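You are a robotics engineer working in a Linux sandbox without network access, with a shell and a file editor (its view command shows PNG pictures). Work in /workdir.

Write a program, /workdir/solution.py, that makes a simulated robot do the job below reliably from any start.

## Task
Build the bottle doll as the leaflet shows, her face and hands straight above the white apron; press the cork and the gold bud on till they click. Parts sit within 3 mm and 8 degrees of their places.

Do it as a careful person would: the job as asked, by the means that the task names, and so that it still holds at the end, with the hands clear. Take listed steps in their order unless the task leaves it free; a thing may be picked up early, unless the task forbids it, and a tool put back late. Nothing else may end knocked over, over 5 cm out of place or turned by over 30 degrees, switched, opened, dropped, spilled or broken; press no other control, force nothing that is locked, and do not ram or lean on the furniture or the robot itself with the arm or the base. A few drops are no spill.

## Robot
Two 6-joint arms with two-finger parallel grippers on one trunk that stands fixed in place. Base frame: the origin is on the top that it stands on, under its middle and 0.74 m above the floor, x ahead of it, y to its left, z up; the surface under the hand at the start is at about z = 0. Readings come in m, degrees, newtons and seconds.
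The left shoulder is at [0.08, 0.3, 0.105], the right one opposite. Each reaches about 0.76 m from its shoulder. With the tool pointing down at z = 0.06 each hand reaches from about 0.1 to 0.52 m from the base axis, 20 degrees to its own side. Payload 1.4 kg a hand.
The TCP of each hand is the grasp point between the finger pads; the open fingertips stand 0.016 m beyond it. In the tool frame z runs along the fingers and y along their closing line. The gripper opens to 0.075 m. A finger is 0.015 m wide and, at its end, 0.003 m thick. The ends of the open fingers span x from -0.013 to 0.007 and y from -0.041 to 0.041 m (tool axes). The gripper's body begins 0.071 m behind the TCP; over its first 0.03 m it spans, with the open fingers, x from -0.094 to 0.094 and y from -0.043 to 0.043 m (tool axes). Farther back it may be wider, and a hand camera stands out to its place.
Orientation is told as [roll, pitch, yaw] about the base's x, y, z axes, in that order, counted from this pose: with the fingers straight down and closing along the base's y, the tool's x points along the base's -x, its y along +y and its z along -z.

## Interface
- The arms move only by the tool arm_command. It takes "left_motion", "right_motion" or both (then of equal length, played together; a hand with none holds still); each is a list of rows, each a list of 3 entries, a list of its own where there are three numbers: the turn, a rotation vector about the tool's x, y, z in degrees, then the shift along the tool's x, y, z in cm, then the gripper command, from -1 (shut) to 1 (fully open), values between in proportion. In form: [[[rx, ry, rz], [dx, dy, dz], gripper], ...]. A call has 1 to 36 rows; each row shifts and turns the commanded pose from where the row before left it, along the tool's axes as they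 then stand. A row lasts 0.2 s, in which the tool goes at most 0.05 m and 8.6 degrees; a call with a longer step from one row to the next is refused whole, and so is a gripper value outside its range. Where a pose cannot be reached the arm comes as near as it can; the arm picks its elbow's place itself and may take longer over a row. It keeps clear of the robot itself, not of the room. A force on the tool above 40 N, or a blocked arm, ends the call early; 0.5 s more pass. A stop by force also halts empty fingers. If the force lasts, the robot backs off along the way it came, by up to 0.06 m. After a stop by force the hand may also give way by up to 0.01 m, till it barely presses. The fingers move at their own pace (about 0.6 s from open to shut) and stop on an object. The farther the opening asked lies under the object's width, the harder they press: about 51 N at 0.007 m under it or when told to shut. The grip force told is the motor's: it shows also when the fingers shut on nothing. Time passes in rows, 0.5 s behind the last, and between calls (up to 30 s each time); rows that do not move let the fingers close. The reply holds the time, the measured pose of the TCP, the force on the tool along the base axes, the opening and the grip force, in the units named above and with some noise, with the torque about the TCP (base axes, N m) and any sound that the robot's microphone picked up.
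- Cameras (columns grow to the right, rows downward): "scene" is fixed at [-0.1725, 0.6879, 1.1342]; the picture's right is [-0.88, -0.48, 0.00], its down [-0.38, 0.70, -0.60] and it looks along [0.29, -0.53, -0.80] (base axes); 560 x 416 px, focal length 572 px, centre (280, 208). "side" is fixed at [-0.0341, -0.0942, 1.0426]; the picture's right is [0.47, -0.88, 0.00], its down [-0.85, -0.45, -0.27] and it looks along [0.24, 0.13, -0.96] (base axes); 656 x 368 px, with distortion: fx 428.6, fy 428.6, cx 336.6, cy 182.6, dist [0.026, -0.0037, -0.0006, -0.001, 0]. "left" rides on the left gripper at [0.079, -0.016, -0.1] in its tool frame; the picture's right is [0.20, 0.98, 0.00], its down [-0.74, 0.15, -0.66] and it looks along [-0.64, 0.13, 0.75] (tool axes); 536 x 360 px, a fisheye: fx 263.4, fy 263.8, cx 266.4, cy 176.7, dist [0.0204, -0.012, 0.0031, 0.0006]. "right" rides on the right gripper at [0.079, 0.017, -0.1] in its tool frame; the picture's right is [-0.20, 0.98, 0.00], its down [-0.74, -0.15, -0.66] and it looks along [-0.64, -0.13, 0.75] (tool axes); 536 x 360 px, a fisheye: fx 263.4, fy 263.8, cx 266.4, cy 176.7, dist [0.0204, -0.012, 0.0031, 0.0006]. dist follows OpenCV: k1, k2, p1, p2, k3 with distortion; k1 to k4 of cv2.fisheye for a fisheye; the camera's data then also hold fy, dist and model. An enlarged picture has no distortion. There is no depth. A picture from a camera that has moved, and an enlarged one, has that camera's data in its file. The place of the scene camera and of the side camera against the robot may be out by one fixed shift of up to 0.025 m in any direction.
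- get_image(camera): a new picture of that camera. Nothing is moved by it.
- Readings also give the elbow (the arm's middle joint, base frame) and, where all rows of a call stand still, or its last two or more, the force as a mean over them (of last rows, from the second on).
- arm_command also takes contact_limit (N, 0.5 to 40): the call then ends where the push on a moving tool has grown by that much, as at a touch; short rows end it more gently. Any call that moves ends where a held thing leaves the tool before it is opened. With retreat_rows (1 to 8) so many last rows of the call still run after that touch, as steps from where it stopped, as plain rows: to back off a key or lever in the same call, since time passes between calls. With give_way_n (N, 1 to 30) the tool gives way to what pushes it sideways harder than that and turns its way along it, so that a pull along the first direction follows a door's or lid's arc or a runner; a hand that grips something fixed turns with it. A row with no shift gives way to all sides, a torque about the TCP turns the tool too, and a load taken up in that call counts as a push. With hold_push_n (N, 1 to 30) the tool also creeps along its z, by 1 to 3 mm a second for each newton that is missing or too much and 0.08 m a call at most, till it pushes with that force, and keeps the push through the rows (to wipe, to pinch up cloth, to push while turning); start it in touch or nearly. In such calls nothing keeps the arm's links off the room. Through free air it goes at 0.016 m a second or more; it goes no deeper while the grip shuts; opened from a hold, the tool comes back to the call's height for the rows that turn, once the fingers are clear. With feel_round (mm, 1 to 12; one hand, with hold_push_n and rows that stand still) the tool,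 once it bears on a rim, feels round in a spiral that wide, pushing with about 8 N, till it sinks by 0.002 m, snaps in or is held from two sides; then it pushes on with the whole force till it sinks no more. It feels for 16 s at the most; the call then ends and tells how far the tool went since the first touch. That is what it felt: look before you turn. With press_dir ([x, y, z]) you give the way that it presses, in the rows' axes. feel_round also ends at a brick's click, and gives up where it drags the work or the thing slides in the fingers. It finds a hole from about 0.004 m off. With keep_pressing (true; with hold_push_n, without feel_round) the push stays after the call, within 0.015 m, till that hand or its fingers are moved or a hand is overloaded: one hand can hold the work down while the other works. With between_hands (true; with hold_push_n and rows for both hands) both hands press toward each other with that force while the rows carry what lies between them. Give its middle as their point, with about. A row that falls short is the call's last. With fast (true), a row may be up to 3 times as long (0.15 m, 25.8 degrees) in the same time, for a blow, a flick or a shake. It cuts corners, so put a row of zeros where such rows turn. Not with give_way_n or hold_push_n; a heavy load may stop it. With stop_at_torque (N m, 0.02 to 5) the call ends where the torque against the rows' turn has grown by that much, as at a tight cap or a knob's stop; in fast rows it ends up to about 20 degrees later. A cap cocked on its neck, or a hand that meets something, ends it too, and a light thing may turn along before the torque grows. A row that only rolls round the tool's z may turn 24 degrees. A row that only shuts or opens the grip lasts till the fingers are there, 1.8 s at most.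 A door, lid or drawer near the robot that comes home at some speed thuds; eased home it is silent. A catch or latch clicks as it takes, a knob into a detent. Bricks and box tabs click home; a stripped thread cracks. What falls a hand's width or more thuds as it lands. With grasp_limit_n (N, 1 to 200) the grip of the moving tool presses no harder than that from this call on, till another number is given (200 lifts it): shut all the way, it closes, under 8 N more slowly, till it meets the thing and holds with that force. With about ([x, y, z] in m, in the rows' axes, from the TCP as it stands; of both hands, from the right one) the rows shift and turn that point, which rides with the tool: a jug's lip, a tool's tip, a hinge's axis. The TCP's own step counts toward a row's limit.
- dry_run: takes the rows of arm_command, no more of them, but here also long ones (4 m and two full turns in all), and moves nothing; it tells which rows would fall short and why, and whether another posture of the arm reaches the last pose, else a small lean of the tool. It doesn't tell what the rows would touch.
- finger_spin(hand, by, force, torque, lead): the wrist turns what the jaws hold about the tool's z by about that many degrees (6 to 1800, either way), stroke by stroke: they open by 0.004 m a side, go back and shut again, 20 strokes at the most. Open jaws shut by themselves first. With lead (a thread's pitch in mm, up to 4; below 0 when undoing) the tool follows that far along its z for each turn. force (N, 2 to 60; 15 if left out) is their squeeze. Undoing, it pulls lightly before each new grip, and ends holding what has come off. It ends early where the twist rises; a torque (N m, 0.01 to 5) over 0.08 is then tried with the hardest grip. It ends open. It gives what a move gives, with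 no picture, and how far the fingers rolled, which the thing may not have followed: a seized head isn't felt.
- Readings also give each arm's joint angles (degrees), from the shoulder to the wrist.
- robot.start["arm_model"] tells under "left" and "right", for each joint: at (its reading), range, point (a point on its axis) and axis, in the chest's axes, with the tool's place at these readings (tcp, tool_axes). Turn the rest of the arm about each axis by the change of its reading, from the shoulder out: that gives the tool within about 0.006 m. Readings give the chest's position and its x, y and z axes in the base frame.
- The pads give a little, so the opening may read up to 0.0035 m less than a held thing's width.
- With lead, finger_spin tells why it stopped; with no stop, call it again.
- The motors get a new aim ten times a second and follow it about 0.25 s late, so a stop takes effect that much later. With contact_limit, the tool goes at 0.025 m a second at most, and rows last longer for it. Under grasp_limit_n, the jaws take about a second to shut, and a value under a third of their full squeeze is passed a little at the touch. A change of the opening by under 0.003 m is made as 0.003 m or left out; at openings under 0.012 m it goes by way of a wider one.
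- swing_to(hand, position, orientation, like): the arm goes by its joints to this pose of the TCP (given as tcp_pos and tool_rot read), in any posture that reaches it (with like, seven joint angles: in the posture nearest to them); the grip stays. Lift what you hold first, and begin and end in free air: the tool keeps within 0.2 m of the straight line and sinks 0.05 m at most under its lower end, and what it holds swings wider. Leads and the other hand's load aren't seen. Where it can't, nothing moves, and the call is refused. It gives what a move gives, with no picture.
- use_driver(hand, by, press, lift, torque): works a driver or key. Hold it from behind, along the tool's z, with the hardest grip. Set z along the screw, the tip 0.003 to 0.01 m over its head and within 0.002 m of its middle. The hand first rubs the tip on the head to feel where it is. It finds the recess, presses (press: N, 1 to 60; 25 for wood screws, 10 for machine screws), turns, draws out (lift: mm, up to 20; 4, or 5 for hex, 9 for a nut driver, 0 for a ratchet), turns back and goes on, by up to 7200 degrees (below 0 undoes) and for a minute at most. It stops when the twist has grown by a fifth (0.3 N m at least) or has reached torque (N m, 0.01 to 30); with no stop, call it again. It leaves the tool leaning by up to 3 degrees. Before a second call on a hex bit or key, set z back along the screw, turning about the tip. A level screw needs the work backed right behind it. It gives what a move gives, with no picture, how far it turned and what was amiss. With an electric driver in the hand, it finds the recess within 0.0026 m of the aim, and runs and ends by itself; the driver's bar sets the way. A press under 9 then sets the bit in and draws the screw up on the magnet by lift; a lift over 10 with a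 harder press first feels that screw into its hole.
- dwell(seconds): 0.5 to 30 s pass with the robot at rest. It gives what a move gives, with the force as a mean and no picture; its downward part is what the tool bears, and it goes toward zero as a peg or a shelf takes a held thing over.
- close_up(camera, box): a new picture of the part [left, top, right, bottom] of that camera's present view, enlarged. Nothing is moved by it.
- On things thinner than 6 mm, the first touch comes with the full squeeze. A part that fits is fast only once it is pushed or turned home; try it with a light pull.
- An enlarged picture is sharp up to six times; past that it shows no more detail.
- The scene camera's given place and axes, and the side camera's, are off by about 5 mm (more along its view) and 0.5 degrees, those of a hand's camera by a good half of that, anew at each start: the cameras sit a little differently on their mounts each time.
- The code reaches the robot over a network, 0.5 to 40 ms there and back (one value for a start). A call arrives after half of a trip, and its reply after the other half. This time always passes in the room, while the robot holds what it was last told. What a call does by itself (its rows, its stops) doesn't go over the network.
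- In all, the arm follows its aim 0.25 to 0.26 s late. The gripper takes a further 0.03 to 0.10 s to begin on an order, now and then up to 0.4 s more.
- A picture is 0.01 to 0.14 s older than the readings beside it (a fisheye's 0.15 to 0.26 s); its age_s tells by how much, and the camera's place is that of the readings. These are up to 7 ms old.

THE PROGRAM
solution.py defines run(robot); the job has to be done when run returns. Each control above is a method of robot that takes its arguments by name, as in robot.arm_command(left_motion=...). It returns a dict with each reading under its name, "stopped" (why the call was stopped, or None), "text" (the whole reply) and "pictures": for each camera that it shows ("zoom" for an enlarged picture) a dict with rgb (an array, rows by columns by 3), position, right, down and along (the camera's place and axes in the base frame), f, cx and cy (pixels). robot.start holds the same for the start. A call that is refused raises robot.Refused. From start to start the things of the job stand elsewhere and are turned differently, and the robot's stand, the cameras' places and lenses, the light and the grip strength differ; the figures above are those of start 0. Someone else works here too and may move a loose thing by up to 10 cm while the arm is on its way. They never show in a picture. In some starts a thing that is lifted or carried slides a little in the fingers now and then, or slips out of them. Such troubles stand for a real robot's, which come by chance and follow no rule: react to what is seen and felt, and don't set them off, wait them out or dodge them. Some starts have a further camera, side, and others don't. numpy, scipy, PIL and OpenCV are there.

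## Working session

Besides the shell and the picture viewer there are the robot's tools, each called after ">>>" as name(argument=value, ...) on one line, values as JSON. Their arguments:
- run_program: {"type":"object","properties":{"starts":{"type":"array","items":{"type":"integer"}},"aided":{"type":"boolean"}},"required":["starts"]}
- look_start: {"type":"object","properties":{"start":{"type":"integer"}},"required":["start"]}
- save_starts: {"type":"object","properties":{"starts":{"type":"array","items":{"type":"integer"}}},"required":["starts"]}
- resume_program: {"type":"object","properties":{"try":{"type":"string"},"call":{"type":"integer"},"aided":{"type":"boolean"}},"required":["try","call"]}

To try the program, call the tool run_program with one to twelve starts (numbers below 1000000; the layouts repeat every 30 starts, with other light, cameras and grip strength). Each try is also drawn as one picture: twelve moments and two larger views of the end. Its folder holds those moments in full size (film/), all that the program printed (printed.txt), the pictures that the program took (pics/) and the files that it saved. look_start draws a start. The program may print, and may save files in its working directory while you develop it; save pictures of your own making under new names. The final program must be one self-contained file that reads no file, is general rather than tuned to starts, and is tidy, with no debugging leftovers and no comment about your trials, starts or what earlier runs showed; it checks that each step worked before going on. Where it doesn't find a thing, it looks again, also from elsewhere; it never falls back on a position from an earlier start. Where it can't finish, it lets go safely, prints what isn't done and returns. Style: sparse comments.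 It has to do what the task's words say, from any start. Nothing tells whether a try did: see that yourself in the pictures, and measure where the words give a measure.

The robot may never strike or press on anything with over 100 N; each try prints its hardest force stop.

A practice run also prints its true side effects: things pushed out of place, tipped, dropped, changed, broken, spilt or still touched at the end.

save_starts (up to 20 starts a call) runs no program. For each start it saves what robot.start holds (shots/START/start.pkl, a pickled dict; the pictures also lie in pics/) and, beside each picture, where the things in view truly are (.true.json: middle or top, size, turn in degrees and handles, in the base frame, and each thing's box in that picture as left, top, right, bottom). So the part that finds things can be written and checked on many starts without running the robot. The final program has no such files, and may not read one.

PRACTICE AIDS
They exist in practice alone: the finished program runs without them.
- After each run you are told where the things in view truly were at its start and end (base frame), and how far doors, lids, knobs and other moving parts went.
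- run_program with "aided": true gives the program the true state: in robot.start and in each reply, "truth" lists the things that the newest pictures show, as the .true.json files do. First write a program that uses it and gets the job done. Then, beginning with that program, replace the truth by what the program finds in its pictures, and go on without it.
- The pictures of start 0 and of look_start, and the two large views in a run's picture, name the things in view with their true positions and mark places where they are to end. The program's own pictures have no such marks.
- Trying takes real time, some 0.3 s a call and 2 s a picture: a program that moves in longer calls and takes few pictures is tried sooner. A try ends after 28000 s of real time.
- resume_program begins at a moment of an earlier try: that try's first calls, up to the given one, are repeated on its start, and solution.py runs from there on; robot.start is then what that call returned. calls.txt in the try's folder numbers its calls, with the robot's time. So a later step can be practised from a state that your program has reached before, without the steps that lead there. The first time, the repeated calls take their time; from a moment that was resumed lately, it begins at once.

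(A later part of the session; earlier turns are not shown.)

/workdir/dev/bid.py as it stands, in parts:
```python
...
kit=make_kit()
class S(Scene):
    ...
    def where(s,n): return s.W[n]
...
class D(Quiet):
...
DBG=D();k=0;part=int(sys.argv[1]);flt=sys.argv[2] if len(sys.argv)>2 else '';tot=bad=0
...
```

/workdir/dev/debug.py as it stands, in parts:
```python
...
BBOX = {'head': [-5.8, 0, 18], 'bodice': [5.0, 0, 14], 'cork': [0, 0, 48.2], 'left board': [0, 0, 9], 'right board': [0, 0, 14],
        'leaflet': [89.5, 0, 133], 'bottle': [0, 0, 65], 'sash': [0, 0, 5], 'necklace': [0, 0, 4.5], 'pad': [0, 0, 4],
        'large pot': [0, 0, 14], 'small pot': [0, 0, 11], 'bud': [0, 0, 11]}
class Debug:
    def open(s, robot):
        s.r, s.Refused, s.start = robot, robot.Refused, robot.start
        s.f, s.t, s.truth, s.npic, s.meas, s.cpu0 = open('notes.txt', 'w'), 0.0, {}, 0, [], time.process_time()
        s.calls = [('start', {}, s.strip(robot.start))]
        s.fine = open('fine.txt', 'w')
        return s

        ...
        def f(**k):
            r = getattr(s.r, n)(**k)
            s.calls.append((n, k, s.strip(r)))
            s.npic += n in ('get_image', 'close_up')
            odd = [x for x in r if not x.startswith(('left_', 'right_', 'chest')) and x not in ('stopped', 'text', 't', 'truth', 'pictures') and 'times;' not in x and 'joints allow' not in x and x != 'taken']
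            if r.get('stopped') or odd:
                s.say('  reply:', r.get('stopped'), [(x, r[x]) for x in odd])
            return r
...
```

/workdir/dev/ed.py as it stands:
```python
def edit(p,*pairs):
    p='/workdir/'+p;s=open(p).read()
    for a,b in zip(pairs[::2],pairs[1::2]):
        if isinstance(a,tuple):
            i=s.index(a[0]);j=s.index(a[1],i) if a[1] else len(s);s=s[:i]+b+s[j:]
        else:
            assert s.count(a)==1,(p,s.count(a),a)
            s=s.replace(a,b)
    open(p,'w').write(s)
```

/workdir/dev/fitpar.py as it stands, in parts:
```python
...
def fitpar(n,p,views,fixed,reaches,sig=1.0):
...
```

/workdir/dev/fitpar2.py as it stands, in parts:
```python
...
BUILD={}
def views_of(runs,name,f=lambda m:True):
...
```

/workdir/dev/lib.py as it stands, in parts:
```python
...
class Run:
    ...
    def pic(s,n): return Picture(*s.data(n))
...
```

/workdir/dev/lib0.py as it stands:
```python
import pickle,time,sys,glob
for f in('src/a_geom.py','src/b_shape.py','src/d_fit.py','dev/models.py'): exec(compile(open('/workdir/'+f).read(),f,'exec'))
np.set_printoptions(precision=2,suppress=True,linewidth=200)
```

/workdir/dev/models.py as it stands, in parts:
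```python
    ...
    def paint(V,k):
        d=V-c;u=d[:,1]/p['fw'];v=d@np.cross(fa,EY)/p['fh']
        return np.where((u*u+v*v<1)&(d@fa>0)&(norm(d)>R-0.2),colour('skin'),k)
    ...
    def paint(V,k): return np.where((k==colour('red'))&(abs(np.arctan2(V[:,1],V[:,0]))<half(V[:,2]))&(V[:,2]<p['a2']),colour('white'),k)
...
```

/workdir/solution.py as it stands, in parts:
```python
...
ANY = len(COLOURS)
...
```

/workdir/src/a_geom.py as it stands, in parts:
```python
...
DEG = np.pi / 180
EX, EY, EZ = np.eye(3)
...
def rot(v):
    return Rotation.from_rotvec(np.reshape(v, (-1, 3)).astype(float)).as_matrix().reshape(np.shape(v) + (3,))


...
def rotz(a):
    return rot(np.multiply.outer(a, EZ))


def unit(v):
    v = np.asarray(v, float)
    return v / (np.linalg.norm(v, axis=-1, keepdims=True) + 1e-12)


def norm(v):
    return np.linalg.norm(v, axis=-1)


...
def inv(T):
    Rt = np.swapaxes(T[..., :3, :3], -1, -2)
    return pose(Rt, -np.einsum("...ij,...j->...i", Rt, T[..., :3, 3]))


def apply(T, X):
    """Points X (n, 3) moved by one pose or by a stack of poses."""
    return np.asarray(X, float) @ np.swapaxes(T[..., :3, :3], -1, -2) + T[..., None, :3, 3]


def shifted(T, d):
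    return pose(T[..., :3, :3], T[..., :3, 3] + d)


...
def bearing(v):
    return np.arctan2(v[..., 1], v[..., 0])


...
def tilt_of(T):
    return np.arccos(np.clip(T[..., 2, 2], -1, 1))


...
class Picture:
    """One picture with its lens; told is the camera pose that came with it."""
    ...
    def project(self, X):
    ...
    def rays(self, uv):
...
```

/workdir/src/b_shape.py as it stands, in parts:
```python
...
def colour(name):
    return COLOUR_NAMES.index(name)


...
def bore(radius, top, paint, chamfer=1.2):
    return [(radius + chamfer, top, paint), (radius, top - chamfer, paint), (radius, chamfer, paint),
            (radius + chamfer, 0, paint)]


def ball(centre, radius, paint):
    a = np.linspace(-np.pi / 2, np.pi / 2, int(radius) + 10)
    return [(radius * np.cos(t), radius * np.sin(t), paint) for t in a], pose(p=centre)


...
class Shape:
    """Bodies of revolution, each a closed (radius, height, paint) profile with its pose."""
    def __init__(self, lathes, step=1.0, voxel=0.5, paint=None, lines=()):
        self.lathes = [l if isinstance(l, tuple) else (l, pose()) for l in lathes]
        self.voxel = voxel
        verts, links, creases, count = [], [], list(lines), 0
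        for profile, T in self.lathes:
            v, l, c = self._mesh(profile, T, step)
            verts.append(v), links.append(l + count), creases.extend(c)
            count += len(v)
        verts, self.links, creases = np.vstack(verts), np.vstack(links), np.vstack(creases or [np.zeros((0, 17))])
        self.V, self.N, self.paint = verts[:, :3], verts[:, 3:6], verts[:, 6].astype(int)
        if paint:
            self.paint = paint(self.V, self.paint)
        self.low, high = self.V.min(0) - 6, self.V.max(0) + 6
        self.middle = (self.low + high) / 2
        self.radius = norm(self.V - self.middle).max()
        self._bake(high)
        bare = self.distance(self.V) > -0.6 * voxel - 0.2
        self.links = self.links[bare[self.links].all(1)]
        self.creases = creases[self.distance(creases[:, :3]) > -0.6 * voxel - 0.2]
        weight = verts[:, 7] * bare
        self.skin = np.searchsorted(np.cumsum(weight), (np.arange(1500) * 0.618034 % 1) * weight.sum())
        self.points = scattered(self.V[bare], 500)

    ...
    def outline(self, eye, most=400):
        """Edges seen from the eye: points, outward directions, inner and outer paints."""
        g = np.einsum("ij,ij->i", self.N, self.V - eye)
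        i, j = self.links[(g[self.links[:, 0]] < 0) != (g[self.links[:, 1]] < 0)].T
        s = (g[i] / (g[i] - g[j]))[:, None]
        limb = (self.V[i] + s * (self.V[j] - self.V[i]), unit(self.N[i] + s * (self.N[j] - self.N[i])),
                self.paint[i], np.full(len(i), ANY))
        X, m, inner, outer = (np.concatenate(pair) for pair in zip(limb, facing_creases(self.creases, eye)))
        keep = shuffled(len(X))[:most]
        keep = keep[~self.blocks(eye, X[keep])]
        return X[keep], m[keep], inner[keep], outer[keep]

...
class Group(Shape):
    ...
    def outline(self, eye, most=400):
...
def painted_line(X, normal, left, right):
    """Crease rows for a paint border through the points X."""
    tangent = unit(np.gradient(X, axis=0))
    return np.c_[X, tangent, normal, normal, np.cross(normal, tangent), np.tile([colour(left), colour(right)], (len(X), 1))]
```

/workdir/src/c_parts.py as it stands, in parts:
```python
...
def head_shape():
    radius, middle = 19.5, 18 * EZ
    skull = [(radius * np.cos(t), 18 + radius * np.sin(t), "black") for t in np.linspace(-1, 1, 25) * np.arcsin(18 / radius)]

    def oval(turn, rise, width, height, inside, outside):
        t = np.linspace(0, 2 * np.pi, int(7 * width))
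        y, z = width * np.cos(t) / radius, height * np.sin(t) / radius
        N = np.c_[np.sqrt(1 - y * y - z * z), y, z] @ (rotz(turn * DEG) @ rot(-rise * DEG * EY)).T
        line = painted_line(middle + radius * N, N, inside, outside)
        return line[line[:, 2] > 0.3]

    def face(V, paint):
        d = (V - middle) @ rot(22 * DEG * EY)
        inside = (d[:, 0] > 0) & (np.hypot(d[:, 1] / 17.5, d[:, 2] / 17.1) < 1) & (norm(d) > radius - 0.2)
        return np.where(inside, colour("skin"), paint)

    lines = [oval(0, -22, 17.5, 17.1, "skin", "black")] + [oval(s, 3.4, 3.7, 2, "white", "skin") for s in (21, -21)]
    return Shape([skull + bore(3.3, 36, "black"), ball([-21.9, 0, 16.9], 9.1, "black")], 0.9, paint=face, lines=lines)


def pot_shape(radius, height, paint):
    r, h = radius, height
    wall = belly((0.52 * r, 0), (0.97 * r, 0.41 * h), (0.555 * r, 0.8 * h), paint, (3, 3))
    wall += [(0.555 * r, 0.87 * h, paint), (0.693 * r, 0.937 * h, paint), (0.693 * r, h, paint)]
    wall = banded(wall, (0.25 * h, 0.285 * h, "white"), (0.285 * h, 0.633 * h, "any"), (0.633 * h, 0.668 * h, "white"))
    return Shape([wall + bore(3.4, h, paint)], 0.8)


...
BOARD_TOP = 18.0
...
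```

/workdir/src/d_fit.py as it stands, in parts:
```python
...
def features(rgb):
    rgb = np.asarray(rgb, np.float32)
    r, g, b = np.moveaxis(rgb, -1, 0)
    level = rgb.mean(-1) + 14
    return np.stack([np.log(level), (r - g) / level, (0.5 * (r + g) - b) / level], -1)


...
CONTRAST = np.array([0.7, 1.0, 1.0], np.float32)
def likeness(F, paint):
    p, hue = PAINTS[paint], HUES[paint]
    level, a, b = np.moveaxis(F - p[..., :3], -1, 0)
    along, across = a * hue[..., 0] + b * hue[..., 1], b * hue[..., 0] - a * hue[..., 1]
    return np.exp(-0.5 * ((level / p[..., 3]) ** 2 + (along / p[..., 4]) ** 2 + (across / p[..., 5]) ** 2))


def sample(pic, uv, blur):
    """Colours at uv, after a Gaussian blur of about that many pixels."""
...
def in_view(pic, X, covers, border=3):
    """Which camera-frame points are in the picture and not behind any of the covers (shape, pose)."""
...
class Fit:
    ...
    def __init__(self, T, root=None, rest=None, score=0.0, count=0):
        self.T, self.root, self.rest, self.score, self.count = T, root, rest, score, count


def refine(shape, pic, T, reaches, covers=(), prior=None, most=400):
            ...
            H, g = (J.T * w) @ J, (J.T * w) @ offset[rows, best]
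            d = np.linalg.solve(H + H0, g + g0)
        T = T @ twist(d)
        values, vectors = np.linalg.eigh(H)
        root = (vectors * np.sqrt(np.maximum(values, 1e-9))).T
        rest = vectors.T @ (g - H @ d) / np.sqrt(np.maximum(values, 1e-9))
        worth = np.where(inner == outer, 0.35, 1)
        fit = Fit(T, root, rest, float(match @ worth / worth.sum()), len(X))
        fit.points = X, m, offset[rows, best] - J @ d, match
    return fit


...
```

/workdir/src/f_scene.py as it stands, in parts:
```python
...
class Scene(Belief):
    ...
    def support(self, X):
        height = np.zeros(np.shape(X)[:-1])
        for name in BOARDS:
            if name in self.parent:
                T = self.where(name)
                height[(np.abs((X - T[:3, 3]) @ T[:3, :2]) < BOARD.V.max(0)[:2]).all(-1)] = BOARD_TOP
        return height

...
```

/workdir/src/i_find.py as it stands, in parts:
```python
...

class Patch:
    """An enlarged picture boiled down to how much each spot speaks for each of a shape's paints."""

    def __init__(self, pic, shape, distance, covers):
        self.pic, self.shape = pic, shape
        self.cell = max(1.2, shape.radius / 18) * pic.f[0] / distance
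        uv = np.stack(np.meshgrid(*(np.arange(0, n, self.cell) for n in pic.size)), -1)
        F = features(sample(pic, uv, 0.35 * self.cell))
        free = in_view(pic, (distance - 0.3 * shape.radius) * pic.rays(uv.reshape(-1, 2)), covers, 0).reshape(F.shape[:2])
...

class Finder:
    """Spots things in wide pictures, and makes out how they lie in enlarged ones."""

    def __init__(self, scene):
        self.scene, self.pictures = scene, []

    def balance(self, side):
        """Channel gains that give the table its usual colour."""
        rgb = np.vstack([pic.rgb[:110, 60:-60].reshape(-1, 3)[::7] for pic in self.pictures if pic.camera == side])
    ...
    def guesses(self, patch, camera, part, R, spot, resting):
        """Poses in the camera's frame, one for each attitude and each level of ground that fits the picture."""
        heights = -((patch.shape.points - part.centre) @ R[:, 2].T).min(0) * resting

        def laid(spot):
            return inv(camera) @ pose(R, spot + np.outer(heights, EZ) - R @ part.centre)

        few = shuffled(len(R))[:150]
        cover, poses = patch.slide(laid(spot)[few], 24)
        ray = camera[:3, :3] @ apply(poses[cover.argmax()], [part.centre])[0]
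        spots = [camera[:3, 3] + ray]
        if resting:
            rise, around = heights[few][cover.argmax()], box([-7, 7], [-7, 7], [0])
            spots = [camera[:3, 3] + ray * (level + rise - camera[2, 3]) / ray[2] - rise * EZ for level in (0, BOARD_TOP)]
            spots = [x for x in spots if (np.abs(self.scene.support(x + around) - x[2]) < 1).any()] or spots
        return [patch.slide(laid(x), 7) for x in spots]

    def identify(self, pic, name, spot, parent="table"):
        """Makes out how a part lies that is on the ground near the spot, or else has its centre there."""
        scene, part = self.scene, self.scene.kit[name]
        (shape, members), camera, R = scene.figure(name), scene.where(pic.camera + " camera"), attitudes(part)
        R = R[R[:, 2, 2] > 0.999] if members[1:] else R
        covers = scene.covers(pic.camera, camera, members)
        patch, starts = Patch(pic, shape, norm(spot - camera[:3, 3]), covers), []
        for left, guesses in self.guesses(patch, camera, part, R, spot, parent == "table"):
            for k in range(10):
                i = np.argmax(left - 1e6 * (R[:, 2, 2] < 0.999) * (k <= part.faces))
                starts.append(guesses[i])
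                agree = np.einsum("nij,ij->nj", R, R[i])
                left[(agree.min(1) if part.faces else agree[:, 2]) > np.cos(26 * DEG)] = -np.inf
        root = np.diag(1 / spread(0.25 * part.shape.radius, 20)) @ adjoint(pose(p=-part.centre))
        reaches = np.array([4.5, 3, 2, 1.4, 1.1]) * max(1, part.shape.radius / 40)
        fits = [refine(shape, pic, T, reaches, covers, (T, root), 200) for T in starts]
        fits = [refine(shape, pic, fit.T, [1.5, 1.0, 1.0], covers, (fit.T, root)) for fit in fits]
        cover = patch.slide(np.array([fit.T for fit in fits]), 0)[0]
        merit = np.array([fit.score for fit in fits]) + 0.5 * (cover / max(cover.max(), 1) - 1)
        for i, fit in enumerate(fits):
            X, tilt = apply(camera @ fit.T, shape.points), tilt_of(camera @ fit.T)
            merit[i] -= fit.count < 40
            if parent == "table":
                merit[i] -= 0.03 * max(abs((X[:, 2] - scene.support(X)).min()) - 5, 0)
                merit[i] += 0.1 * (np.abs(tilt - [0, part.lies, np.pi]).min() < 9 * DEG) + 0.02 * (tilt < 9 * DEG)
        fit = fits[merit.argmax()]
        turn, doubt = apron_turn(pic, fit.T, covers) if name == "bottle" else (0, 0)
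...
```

View /tmp/a.png

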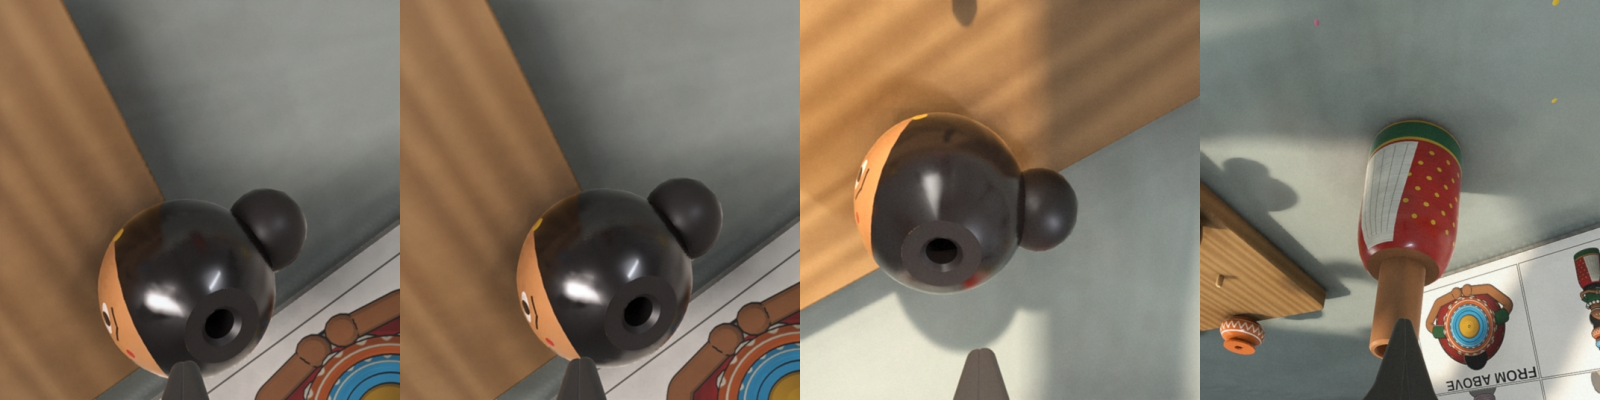

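```bash
cd /workdir && cat > /tmp/e.py <<'E'
exec(open('/workdir/dev/ed.py').read())
edit('src/i_find.py',
('class Patch:','class Finder:'),
'''@lru_cache(maxsize=2000)
def outline_from(shape, direction):
    return shape.outline(shape.middle + (170 + 2 * shape.radius) * unit(direction), 130)[:2]


class Patch:
    """An enlarged picture boiled down to how much each spot speaks for each paint, and for an edge of each slant."""

    def __init__(self, pic, shape, distance, covers):
        self.pic, self.shape = pic, shape
        self.cell = max(1.2, shape.radius / 22) * pic.f[0] / distance
        uv = np.stack(np.meshgrid(*(np.arange(0, n, self.cell) for n in pic.size)), -1)
        F = features(sample(pic, uv, 0.35 * self.cell))
        free = in_view(pic, (distance - 0.3 * shape.radius) * pic.rays(uv.reshape(-1, 2)), covers, 0).reshape(F.shape[:2])
        like = np.array([likeness(F, paint) ** 0.5 for paint in range(ANY + 1)])
        for plain in (norm(F[..., 1:]) < 0.2, like[colour("wood")] > 0.7):
            if (plain & free).mean() > 0.2:
                like = like * (1 - 0.6 * np.exp(-0.5 * norm((F - np.median(F[plain & free], 0)) / [0.3, 0.06, 0.07]) ** 2))
        like[ANY] = like[[paint for paint in np.unique(shape.paint) if paint != ANY]].max(0)
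        dx, dy = (CONTRAST * (features(sample(pic, uv + d, 0.2 * self.cell)) - features(sample(pic, uv - d, 0.2 * self.cell)))
                  for d in 0.55 * self.cell * np.eye(2))
        energy = norm(dx) ** 2 + norm(dy) ** 2 + 0.1 ** 2
        edges = [(norm(dx * np.cos(a) + dy * np.sin(a)) ** 2 / energy) ** 2 for a in np.arange(8) * np.pi / 8]
        edges = [cv2.GaussianBlur(cv2.dilate(edge.astype(np.float32), np.ones((3, 3))), (0, 0), 0.7) for edge in edges]
        edges = [edge - 0.6 * cv2.blur(edge, (11, 11)) for edge in edges]
        self.evidence = (np.concatenate([like - 0.42, edges]) * free).astype(np.float32)

    def slide(self, poses, most, edges=3.0):
        """Each pose shifted across the picture to where it covers most evidence, and how much that is."""
        shape, skin, rim = self.shape, self.shape.skin[:260], 2 * most + 2
        padded = np.pad(self.evidence, ((0, 0), (rim, rim), (rim, rim)))
        windows = np.lib.stride_tricks.sliding_window_view(padded, (2 * most + 1,) * 2, (1, 2))
        covered, moved = [], []
        for T, eye in zip(poses, unit(inv(poses)[:, :3, 3] - shape.middle)):
            X = apply(T, shape.V[skin])
            area = -np.sum(unit(X) * (shape.N[skin] @ T[:3, :3].T), -1)
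            E, m = outline_from(shape, tuple(np.round(4 * eye)))
            uv = self.pic.project(np.vstack([X[area > 0], apply(T, E)]))
            slant = np.round(bearing(m @ T[:3, :3].T) * 8 / np.pi).astype(int) % 8
            u, v = np.clip(np.round(uv / self.cell).astype(int) + rim - most, 0, np.array(windows.shape[2:0:-1]) - 1).T
            weights = np.r_[4 * area[area > 0] / len(skin), np.full(len(E), edges / len(E))].astype(np.float32)
            total = np.tensordot(weights, windows[np.r_[shape.paint[skin][area > 0], ANY + 1 + slant], v, u], 1)
            shift = (np.array(np.unravel_index(total.argmax(), total.shape))[::-1] - most) * self.cell
            centre = apply(T, [shape.middle])[0]
            covered.append(total.max())
            moved.append(shifted(T, self.pic.rays(self.pic.project(centre) + shift) * norm(centre) - centre))
        return np.array(covered), np.array(moved)


''',
'cover, poses = patch.slide(laid(spot)[few], 24)','cover, poses = patch.slide(laid(spot)[few], 22, 1)',
'''        cover = patch.slide(np.array([fit.T for fit in fits]), 0)[0]
        merit = np.array([fit.score for fit in fits]) + 0.5 * (cover / max(cover.max(), 1) - 1)''',
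'''        cover = patch.slide(np.array([fit.T for fit in fits]), 0, 0)[0]
        merit = np.array([fit.score for fit in fits]) + 0.5 * (cover / max(cover.max(), 0.1) - 1)''')
E
python3 /tmp/e.py
cat > dev/bid.sh <<'E'
export OMP_NUM_THREADS=1 OPENBLAS_NUM_THREADS=1; cd /workdir; (timeout 570 python3 dev/bid.py 0 "$1" > /tmp/b0.txt 2>&1 & timeout 570 python3 dev/bid.py 1 "$1" > /tmp/b1.txt 2>&1; wait); cat /tmp/b0.txt /tmp/b1.txt | cut -c1-240
E
bash dev/bid.sh
```

```text
BAD 013_start14 95 head was False now True sc 0.42 pt 0.83 off [-1.  -2.4  0.3] tilt 49/0 dy -1 spot [ -3.8   8.8 -36. ] 6.4s [(0.28, 0.42, 49), (0.22, 0.36, 130), (0.13, 0.12, 86), (0.09, 0.13, 67)]
29 bad 1
BAD 010_start29 19 head was False now True sc 0.27 pt 0.71 off [-1.8 -2.6  4.6] tilt 8/0 dy 1 spot [  8.7  13.7 -36. ] 5.3s [(0.28, 0.27, 8), (0.19, 0.28, 50), (0.18, 0.28, 50), (0.18, 0.19, 158)]
BAD 013_start14 18 head was False now True sc 0.35 pt 0.85 off [-1.8 -3.2  1.4] tilt 50/0 dy 9 spot [ -4.1   8.7 -36. ] 5.7s [(0.27, 0.35, 50), (0.26, 0.35, 50), (0.25, 0.34, 1), (0.23, 0.36, 131)]
BAD 013_start14 117 head was False now True sc 0.44 pt 0.82 off [-1.5 -1.5  1.3] tilt 50/0 dy -0 spot [ -4.4  12.4 -36. ] 4.9s [(0.27, 0.44, 50), (0.27, 0.43, 50), (0.23, 0.36, 50), (0.2, 0.37, 130)]
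40 bad 3
```

```bash
cd /workdir && cat > /tmp/v.py <<'E'
src=open('/workdir/dev/bid.py').read();exec(src[:src.index('DBG=D()')]);DBG=D()
ims=[]
_ref=refine;ALL=[]
def refine(*a,**k):
    f=_ref(*a,**k);ALL.append(f);return f
for d,pn in (('013_start14',18),('013_start14',117),('010_start29',19)):
    r=Run('runs/'+d);m=[m for m in r.meas if m['pic']==pn][0];n=m['name'];pic=r.pic(pn);pic.gain=m['gain'];sc=S(m);cam=m['camera']
    x=1000*np.array(m['truth']['centre']);x[2]=18;ALL.clear();Finder(sc).identify(pic,n,x)
    L=ALL[len(ALL)//2:];up=max([f for f in L if tilt_of(cam@f.T)<.2],key=lambda f:f.score)
    for f in (up,max([f for f in L if tilt_of(cam@f.T)>.2],key=lambda f:f.score)):
        X,mm,o,mt=f.points;uv=pic.project(apply(f.T,X))+.5;size=520
        c=(uv.min(0)+uv.max(0))/2;h=(uv.max(0)-uv.min(0)).max()*.56;s=size/2/h
        A=np.array([[s,0,size/2-s*(c[0]-.5)-.5],[0,s,size/2-s*(c[1]-.5)-.5]]);im=cv2.warpAffine(pic.rgb[...,::-1],A,(size,size),flags=cv2.INTER_CUBIC)
        im=(255*(im/255.)**.7).astype(np.uint8)
        for u,k in zip((uv-c)*s+size/2,mt): cv2.circle(im,(int(u[0]),int(u[1])),2,(0,int(min(255,500*k)),int(255-min(255,500*k))),-1)
        cv2.putText(im,f'{f.score:.2f} t{tilt_of(cam@f.T)/DEG:.0f}',(5,20),0,.7,(0,255,255));ims.append(im)
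cv2.imwrite('/tmp/a.png',np.vstack([np.hstack(ims[0::2]),np.hstack(ims[1::2])]))
E
python3 /tmp/v.py
```

```text
(no output)
```

View /tmp/a.png

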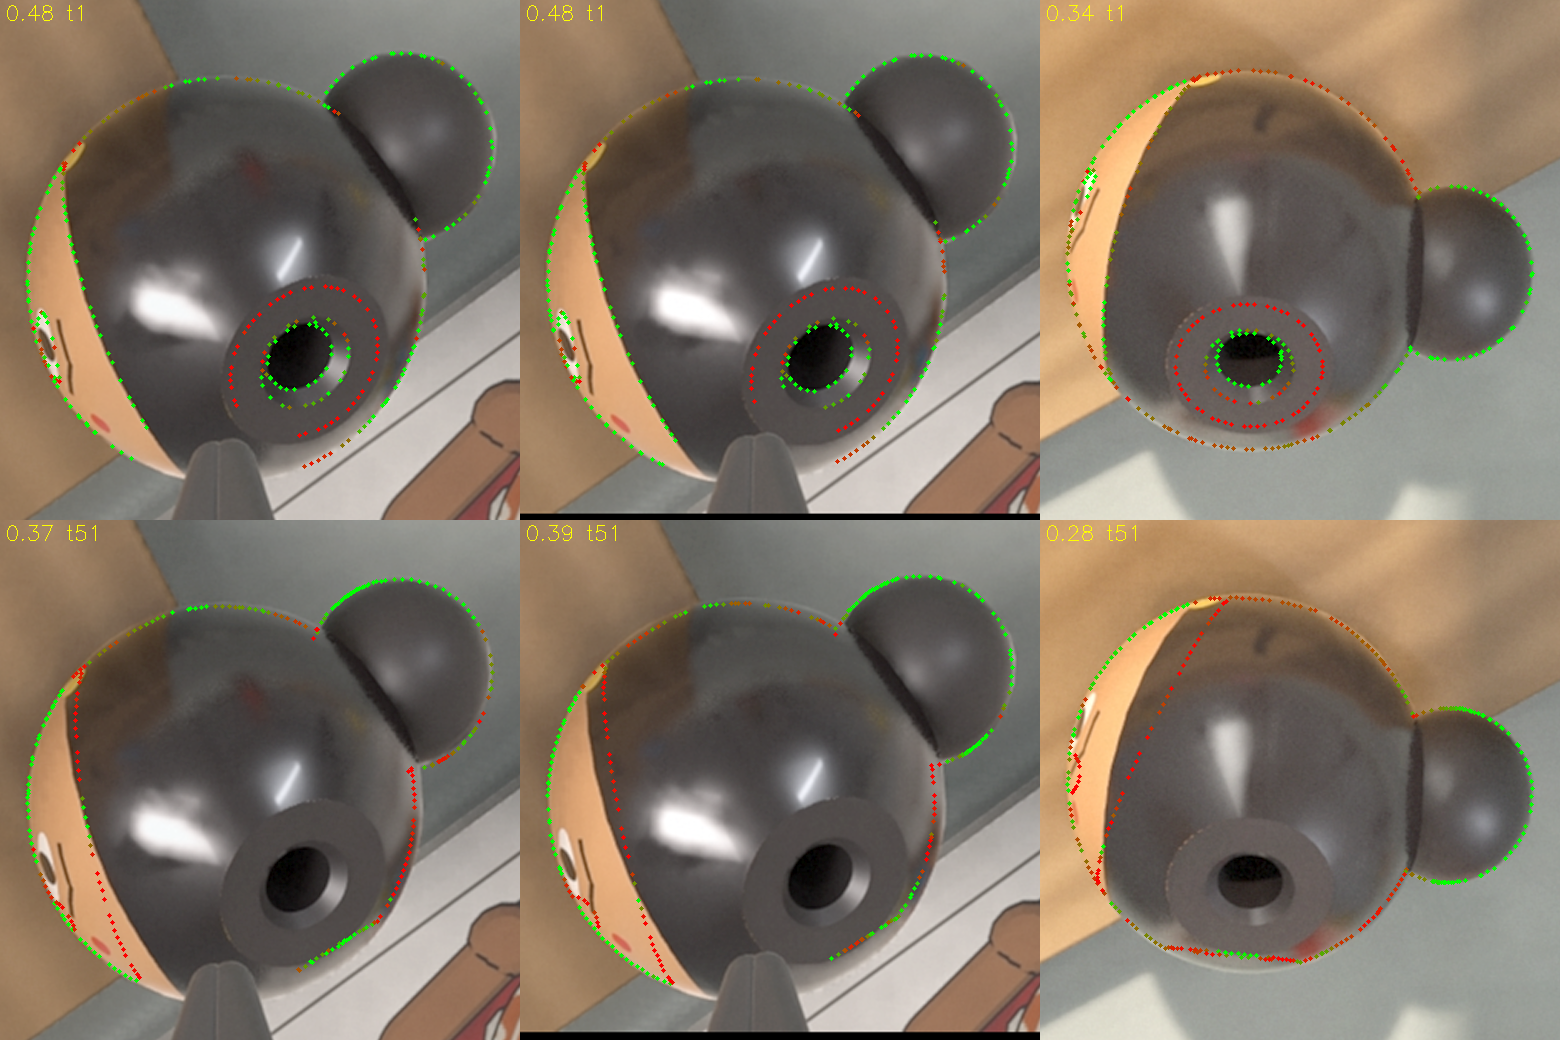

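```bash
cd /workdir && cat /tmp/fp.py; echo ------; cat dev/fitpar2.py; python3 - <<'E'
import json,glob
for f in glob.glob('/workdir/shots/10/pics/*scene.true.json'):
    for t in json.load(open(f))['things']: print(t['name'],t['size'])
E
```

```text
exec(open('/workdir/dev/fitpar2.py').read())
n=sys.argv[1];r,h,paint={'large pot':(21,28,'orange'),'small pot':(16,22,'blue')}[n]
def build(p):
    wall=belly((p['r0'],0),(p['R'],p['zw']),(p['rn'],p['zn']),paint,(p['p1'],p['p2']))
    wall+=[(p['rn'],p['zn2'],paint),(p['rl'],p['zl'],paint),(p['rl'],h,paint)]
    wall=banded(wall,(p['b1'],p['b2'],'white'),(p['b3'],p['b4'],'white'))
    return Shape([wall+bore(p['hole'],h,paint,p['ch'])],0.8)
BUILD[n]=build
p=dict(r0=.56*r,R=r*.99,zw=.43*h,rn=.555*r,zn=.785*h,p1=2.2,p2=2.3,zn2=.87*h,rl=.693*r,zl=.93*h,b1=.25*h,b2=.29*h,b3=.615*h,b4=.665*h,hole=3.4,ch=1.2)
def good(m):
    t=m['truth'];T=m['camera']@m['T']
    return t is not None and m['count']>150 and norm(apply(T,[BBOX[n]])[0]-1000*np.array(t['centre']))<9 and abs(tilt_of(T)/DEG-t['tilt'])<8
V=views_of([d for d in sorted(glob.glob('runs/0*')) if d>'runs/008' and os.path.exists(d+'/log.pkl')],n,good)
V=fitpar(n,p,V,['hole'],[1.2,1,.8,.8,.6,.6,.5],1.0)
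print({k:round(v/(r if k[0] in'rR' else 1 if k in('p1','p2','hole','ch') else h),3) for k,v in p.items()})
S=build(p);ims=[];size=380
for v in [V[i] for i in np.linspace(0,len(V)-1,4).astype(int)]:
    pic=Picture(v[0],'h');T=v[1];uv=pic.project(apply(T,S.outline(inv(T)[:3,3],700)[0]))+.5
    c=(uv.min(0)+uv.max(0))/2;hh=(uv.max(0)-uv.min(0)).max()*.56;s=size/2/hh
    im=cv2.warpAffine(pic.rgb[...,::-1],np.array([[s,0,size/2-s*(c[0]-.5)-.5],[0,s,size/2-s*(c[1]-.5)-.5]]),(size,size),flags=cv2.INTER_CUBIC)
    for u in (uv-c)*s+size/2: cv2.circle(im,(int(u[0]),int(u[1])),0,(0,255,0),-1)
    ims.append(im)
cv2.imwrite(f'/tmp/{n[0]}.png',np.hstack(ims))
------
exec(open('/workdir/dev/lib.py').read())
_s=open('/workdir/dev/fitpar.py').read();exec(_s[_s.index('from scipy.spatial import cK'):_s.index('def store')])
BUILD={}
def views_of(runs,name,f=lambda m:True):
    out=[]
    for d in runs:
        r=Run(d)
        for m in r.meas:
            if m['name']==name and m['score']>.2 and f(m):
                data=r.data(m['pic'])[0];data['rgb']=np.clip(data['rgb']*m['gain'],0,255).astype(np.uint8);out.append((data,m['T'],m['T'],m))
    return out
dress bottle [0.056, 0.056, 0.13]
yarn sash [0.042, 0.042, 0.01]
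bodice [0.076, 0.048, 0.029]
pearl necklace [0.044, 0.044, 0.009]
doll head [0.039, 0.051, 0.036]
yarn pad [0.029, 0.028, 0.008]
large water pot [0.042, 0.04, 0.028]
small water pot [0.032, 0.03, 0.022]
long-stemmed cork [0.025, 0.025, 0.122]
gold bud [0.017, 0.016, 0.022]
bead board [0.2, 0.24, 0.028]
bodice board [0.2, 0.24, 0.018]Traceback (most recent call last):
  File "<stdin>", line 3, in <module>
KeyError: 'size'
```

```bash
cd /workdir && cat > /tmp/e.py <<'E'
exec(open('/workdir/dev/ed.py').read())
edit('src/b_shape.py',
'''        self.voxel = voxel
''','''        self.voxel, self.step = voxel, step
''',
'''        limb = (self.V[i] + s * (self.V[j] - self.V[i]), unit(self.N[i] + s * (self.N[j] - self.N[i])),
                self.paint[i], np.full(len(i), ANY))
''','''        X, m = self.V[i] + s * (self.V[j] - self.V[i]), unit(self.N[i] + s * (self.N[j] - self.N[i]))
        even = np.unique(np.round(X / self.step) @ [1, 1e3, 1e6], return_index=True)[1]
        limb = X[even], m[even], self.paint[i[even]], np.full(len(even), ANY)
''')
E
python3 /tmp/e.py; cat > /tmp/fh.py <<'E'
exec(open('/workdir/dev/fitpar2.py').read())
n='head'
def build(p):
    radius,middle=p['R'],18*EZ
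    skull=[(radius*np.cos(t),18+p['H']*np.sin(t),'black') for t in np.linspace(-1,1,25)*np.arcsin(18/p['H'])]
    def oval(turn, rise, width, height, inside, outside,N0):
        t = np.linspace(0, 2 * np.pi, N0)
        y, z = width * np.cos(t) / radius, height * np.sin(t) / radius
        N = np.c_[np.sqrt(1 - y * y - z * z), y, z] @ (rotz(turn * DEG) @ rot(-rise * DEG * EY)).T
        line = painted_line(middle + [radius,radius,p['H']] * N, N, inside, outside)
        return line[line[:, 2] > 0.3]
    def face(V, paint):
        d = (V - middle) @ rot(22 * DEG * EY)
        inside = (d[:, 0] > 0) & (np.hypot(d[:, 1] / 17.5, d[:, 2] / 17.1) < 1) & (norm(d) > radius - 0.2)
        return np.where(inside, colour("skin"), paint)
    lines = [oval(0, p['fr'], p['fw'], p['fh'], "skin", "black",122)] + [oval(s*p['et'], p['er'], p['ew'], p['eh'], "white", "skin",25) for s in (1, -1)]
    return Shape([skull + bore(p['hole'], 36, "black",p['ch']), ball([p['bx'], 0, p['bz']], p['br'], "black")], 0.9, paint=face, lines=lines)
BUILD[n]=build
p=dict(R=19.5,H=20,fr=-22,fw=17.5,fh=17.1,et=21,er=3.4,ew=3.7,eh=2,hole=3.4,ch=1.3,bx=-21.9,bz=16.9,br=9.05)
def good(m):
    t=m['truth'];T=m['camera']@m['T']
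    return t is not None and m['count']>120 and m['score']>.3 and norm(apply(T,[BBOX[n]])[0]-1000*np.array(t['centre']))<9 and abs(tilt_of(T)/DEG-t['tilt'])<5
V=views_of([d for d in sorted(glob.glob('runs/0*')) if d>'runs/008' and os.path.exists(d+'/log.pkl')],n,good)
print(len(V));V=fitpar(n,p,V,['R'],[1.2,1,.8,.8,.6,.6,.5],1.0)
print({k:round(float(v),2) for k,v in p.items()})
S=build(p);ims=[];size=380
for v in [V[i] for i in np.linspace(0,len(V)-1,8).astype(int)]:
    pic=Picture(v[0],'h');T=v[1];uv=pic.project(apply(T,S.outline(inv(T)[:3,3],700)[0]))+.5
    c=(uv.min(0)+uv.max(0))/2;hh=(uv.max(0)-uv.min(0)).max()*.56;s=size/2/hh
    im=cv2.warpAffine(pic.rgb[...,::-1],np.array([[s,0,size/2-s*(c[0]-.5)-.5],[0,s,size/2-s*(c[1]-.5)-.5]]),(size,size),flags=cv2.INTER_CUBIC)
    for u in (uv-c)*s+size/2: cv2.circle(im,(int(u[0]),int(u[1])),0,(0,255,0),-1)
    ims.append(im)
cv2.imwrite('/tmp/a.png',np.vstack([np.hstack(ims[:4]),np.hstack(ims[4:])]))
E
timeout 560 python3 /tmp/fh.py | tail -4 | cut -c1-400
```

```text
36
head [0.45 0.32 0.46 0.32 0.46 0.4  0.35 0.4  0.56 0.57 0.38 0.41 0.41 0.41 0.44 0.41 0.41 0.41 0.38 0.34 0.43 0.42 0.4  0.44 0.43 0.45 0.44 0.31 0.3  0.31 0.46 0.44 0.46 0.39 0.44 0.44] {'R': 19.5, 'H': 20.02, 'fr': -23.87, 'fw': 17.57, 'fh': 17.2, 'et': 21.39, 'er': 2.09, 'ew': 3.77, 'eh': 2.03, 'hole': 3.36, 'ch': 1.18, 'bx': -22.2, 'bz': 17.31, 'br': 9.15} dist ratio [1.   1.01 1.01 1.01 1.01 
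{'R': 19.5, 'H': 20.02, 'fr': -23.87, 'fw': 17.57, 'fh': 17.2, 'et': 21.39, 'er': 2.09, 'ew': 3.77, 'eh': 2.03, 'hole': 3.36, 'ch': 1.18, 'bx': -22.2, 'bz': 17.31, 'br': 9.15}
```

View /tmp/a.png

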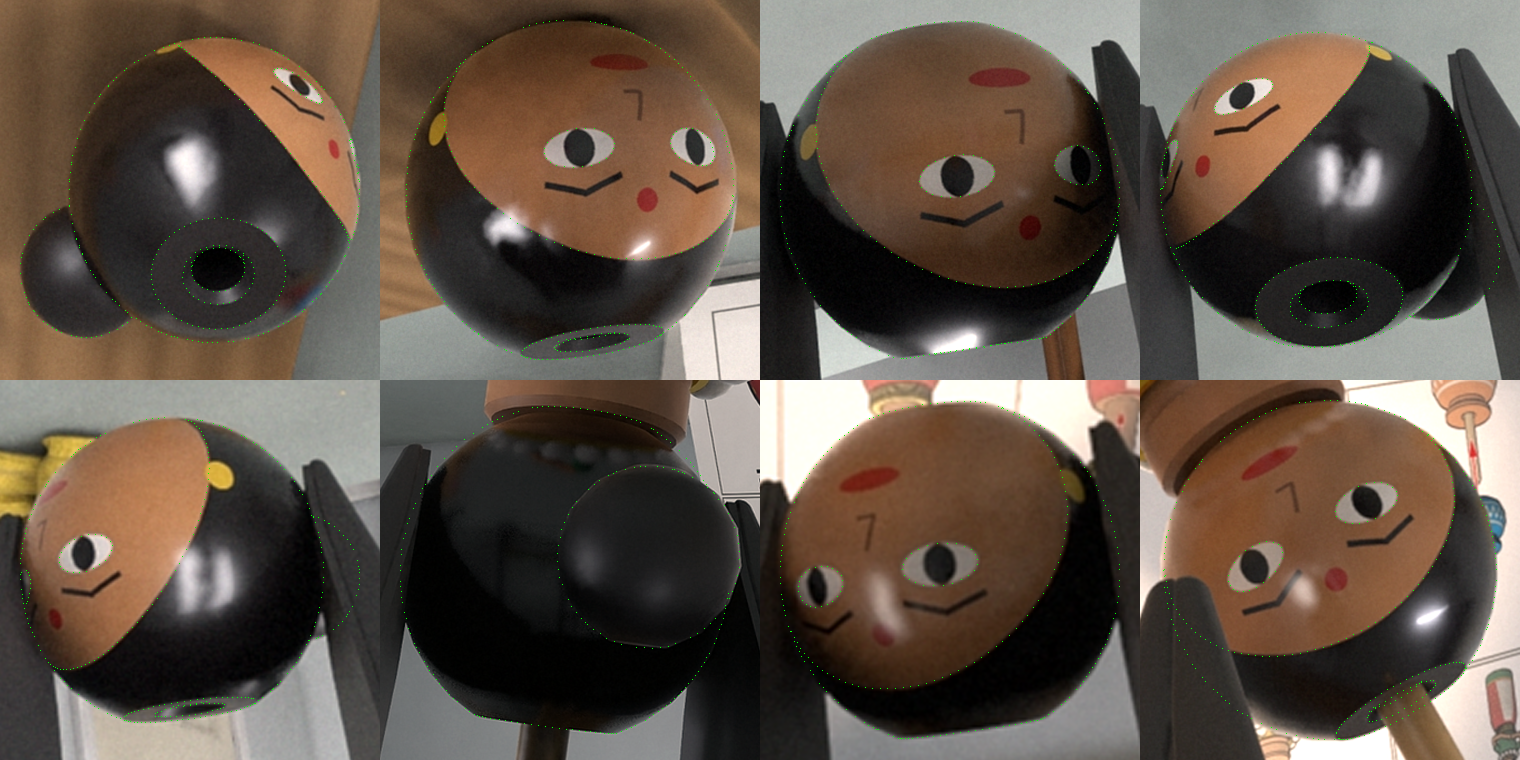

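```bash
cd /workdir && cat > /tmp/e.py <<'E'
exec(open('/workdir/dev/ed.py').read())
edit('src/c_parts.py',
('    radius, middle = 19.5','def pot_shape'),
'''    radii, middle = np.array([19.4, 19.4, 20]), 18 * EZ
    skull = [(19.4 * np.cos(t), 18 + 20 * np.sin(t), "black") for t in np.linspace(-1, 1, 25) * np.arcsin(0.9)]

    def oval(turn, rise, width, height, inside, outside):
        t = np.linspace(0, 2 * np.pi, int(140 * width))
        y, z = width * np.cos(t), height * np.sin(t)
        N = np.c_[np.sqrt(1 - y * y - z * z), y, z] @ (rotz(turn * DEG) @ rot(-rise * DEG * EY)).T
        line = painted_line(middle + radii * N, N, inside, outside)
        return line[line[:, 2] > 0.3]

    def face(V, paint):
        d = (V - middle) / radii @ rot(24 * DEG * EY)
        inside = (d[:, 0] > 0) & (np.hypot(d[:, 1] / 0.9, d[:, 2] / 0.882) < 1) & (norm(d) > 0.99)
        return np.where(inside, colour("skin"), paint)

    lines = [oval(0, -24, 0.9, 0.882, "skin", "black")] + [oval(s, 2.1, 0.193, 0.104, "white", "skin") for s in (21.4, -21.4)]
    return Shape([skull + bore(3.35, 36, "black"), ball([-22.1, 0, 17.3], 9.1, "black")], 0.9, paint=face, lines=lines)


''')
edit('src/d_fit.py',
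'''        fit.points = X, m, offset[rows, best] - J @ d, match
''','''        fit.points, fit.length = (X, m, offset[rows, best] - J @ d, match), worth.sum()
''',
'''        self.T, self.root, self.rest, self.score, self.count = T, root, rest, score, count
''','''        self.T, self.root, self.rest, self.score, self.count = T, root, rest, score, count
        self.points, self.length = None, 0.0
''')
edit('src/i_find.py',
'covers, (fit.T, root)) for fit in fits]','covers, (fit.T, root), 900) for fit in fits]',
'''        merit = np.array([fit.score for fit in fits]) + 0.5 * (cover / max(cover.max(), 0.1) - 1)''',
'''        score, length = np.array([(fit.score, fit.length) for fit in fits]).T
        merit = 0.1 + (score - 0.1) * length / max(length[score.argmax()], 1) + 0.3 * (cover / max(cover.max(), 0.1) - 1)''')
E
python3 /tmp/e.py; bash dev/bid.sh
```

```text
BAD 013_start14 95 head was False now False sc 0.11 pt 0.76 off [ 7.5  6.5 -3.7] tilt 98/0 dy 118 spot [ -3.8   8.8 -36. ] 5.7s [(0.17, 0.11, 98), (0.13, 0.13, 5), (0.11, 0.08, 96), (0.09, 0.15, 66)]
29 bad 1
BAD 013_start14 18 head was False now False sc 0.16 pt 0.77 off [11.1  6.  -2.9] tilt 122/0 dy 145 spot [ -4.1   8.7 -36. ] 6.1s [(0.12, 0.16, 122), (0.11, 0.09, 7), (0.07, 0.13, 136), (0.04, 0.05, 3)]
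BAD 013_start14 106 head was False now True sc 0.33 pt 0.73 off [-6.9 -8.8  0.3] tilt 1/0 dy 106 spot [ -4.5   4.9 -36. ] 6.5s [(0.33, 0.33, 1), (0.26, 0.3, 50), (0.11, 0.08, 96), (0.1, 0.22, 25)]
BAD 013_start14 117 head was False now False sc 0.12 pt 0.72 off [ 6.4  7.5 -2. ] tilt 96/0 dy 118 spot [ -4.4  12.4 -36. ] 7.4s [(0.16, 0.12, 96), (0.11, 0.18, 123), (0.06, 0.07, 4), (0.05, 0.12, 48)]
40 bad 3
```

```bash
cd /workdir && cat > /tmp/v.py <<'E'
src=open('/workdir/dev/bid.py').read();exec(src[:src.index('DBG=D()')]);DBG=D()
d,pn=sys.argv[1],int(sys.argv[2])
_ref=refine;ALL=[];ST=[];SL=[]
def refine(*a,**k):
    f=_ref(*a,**k);ALL.append(f);ST.append(a[2]);return f
_sl=Patch.slide
def slide(s,*a):
    o=_sl(s,*a);SL.append((s,o));return o
Patch.slide=slide
r=Run('runs/'+d);m=[m for m in r.meas if m['pic']==pn][0];n=m['name'];pic=r.pic(pn);pic.gain=m['gain'];sc=S(m);cam=m['camera']
ray=cam[:3,:3]@pic.rays(pic.size/2)
for g in (0,18):
    x=cam[:3,3]+ray*(g+.8*kit[n].centre[2]-cam[2,3])/ray[2];x[2]=g
    if sc.support(x[None])[0]==g: break
Finder(sc).identify(pic,n,x);sh=kit[n].shape;size=260
def draw(T,txt):
    im=cv2.resize(pic.rgb[...,::-1],(size,size),interpolation=cv2.INTER_AREA)
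    for u in pic.project(apply(T,sh.outline(inv(T)[:3,3],300)[0]))*size/pic.size: cv2.circle(im,(int(u[0]),int(u[1])),0,(0,255,0),-1)
    cv2.putText(im,txt+f' t{tilt_of(cam@T)/DEG:.0f} z{(cam@T)[2,3]:.0f}',(3,14),0,.45,(0,255,255));return im
P=SL[0][0];ims=[cv2.cvtColor(cv2.resize(np.clip(128+250*P.evidence[k],0,255).astype(np.uint8),(size,size),interpolation=cv2.INTER_NEAREST),cv2.COLOR_GRAY2BGR) for k in (colour(kit[n].paints[0]),colour('skin'),ANY+1,ANY+5)]
c,T=SL[0][1];ims.append(draw(T[c.argmax()],f'first {c.max():.2f}'))
print(len(SL))
for T in ST[:len(ST)//2][-10:][:7]: ims.append(draw(T,'start'))
ims+=[ims[0]*0]*(-len(ims)%6)
cv2.imwrite('/tmp/a.png',np.vstack([np.hstack(ims[i:i+6]) for i in range(0,len(ims),6)]))
E
python3 /tmp/v.py 013_start14 18
```

```text
4
```

View /tmp/a.png

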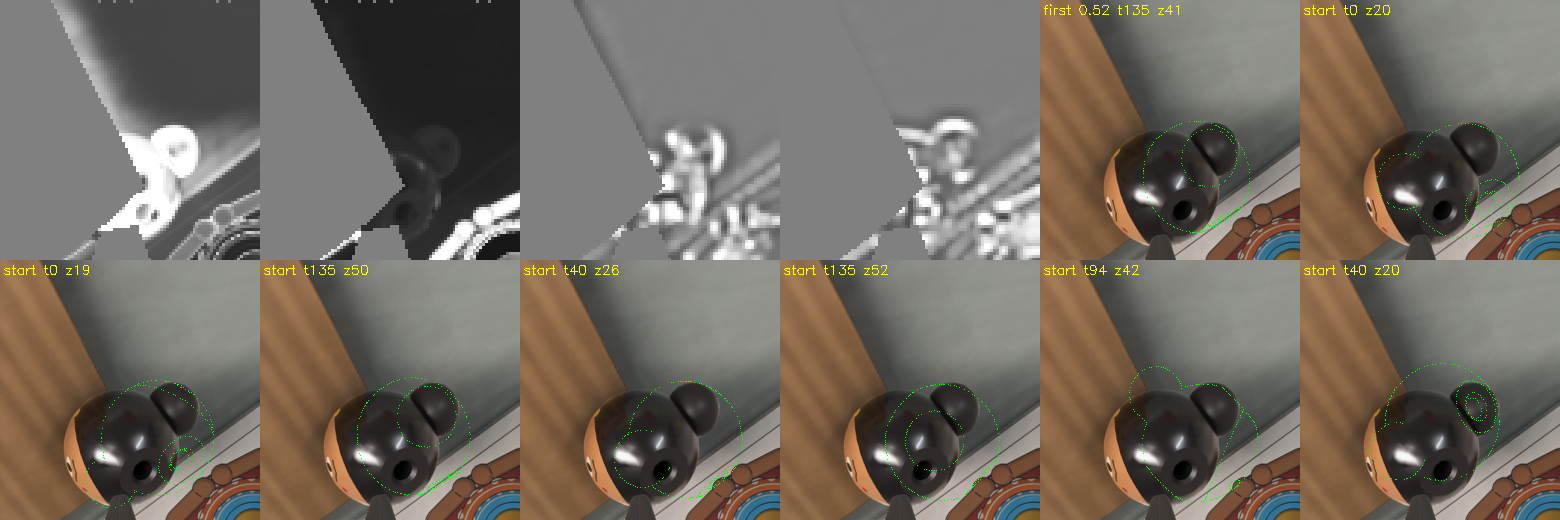

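```bash
cd /workdir && cat > /tmp/e.py <<'E'
exec(open('/workdir/dev/ed.py').read())
edit('src/i_find.py',
'''        patch, starts = Patch(pic, shape, norm(spot - camera[:3, 3]), covers), []
''','''        patch, starts = Patch(pic, shape, norm(spot + 2 * BOARD_TOP * (parent == "table") * EZ - camera[:3, 3]), covers), []
''')
E
python3 /tmp/e.py; bash dev/bid.sh; bash dev/bid.sh head | awk '{print $1,$2,$3,$10,$12}' | tr '\n' ';'
```

```text
29 bad 0
40 bad 0
ok 010_start29 19 0.37 0.73;ok 012_start12 19 0.53 0.85;ok 013_start12 19 0.53 0.85;ok 013_start14 106 0.53 0.88;ok 013_start14 117 0.54 0.88;ok 013_start29 18 0.36 0.72;6 bad 0  ;ok 010_start12 20 0.52 0.84;ok 012_start29 18 0.35 0.72;ok 013_start14 18 0.54 0.89;ok 013_start14 95 0.55 0.89;4 bad 0  ;
```

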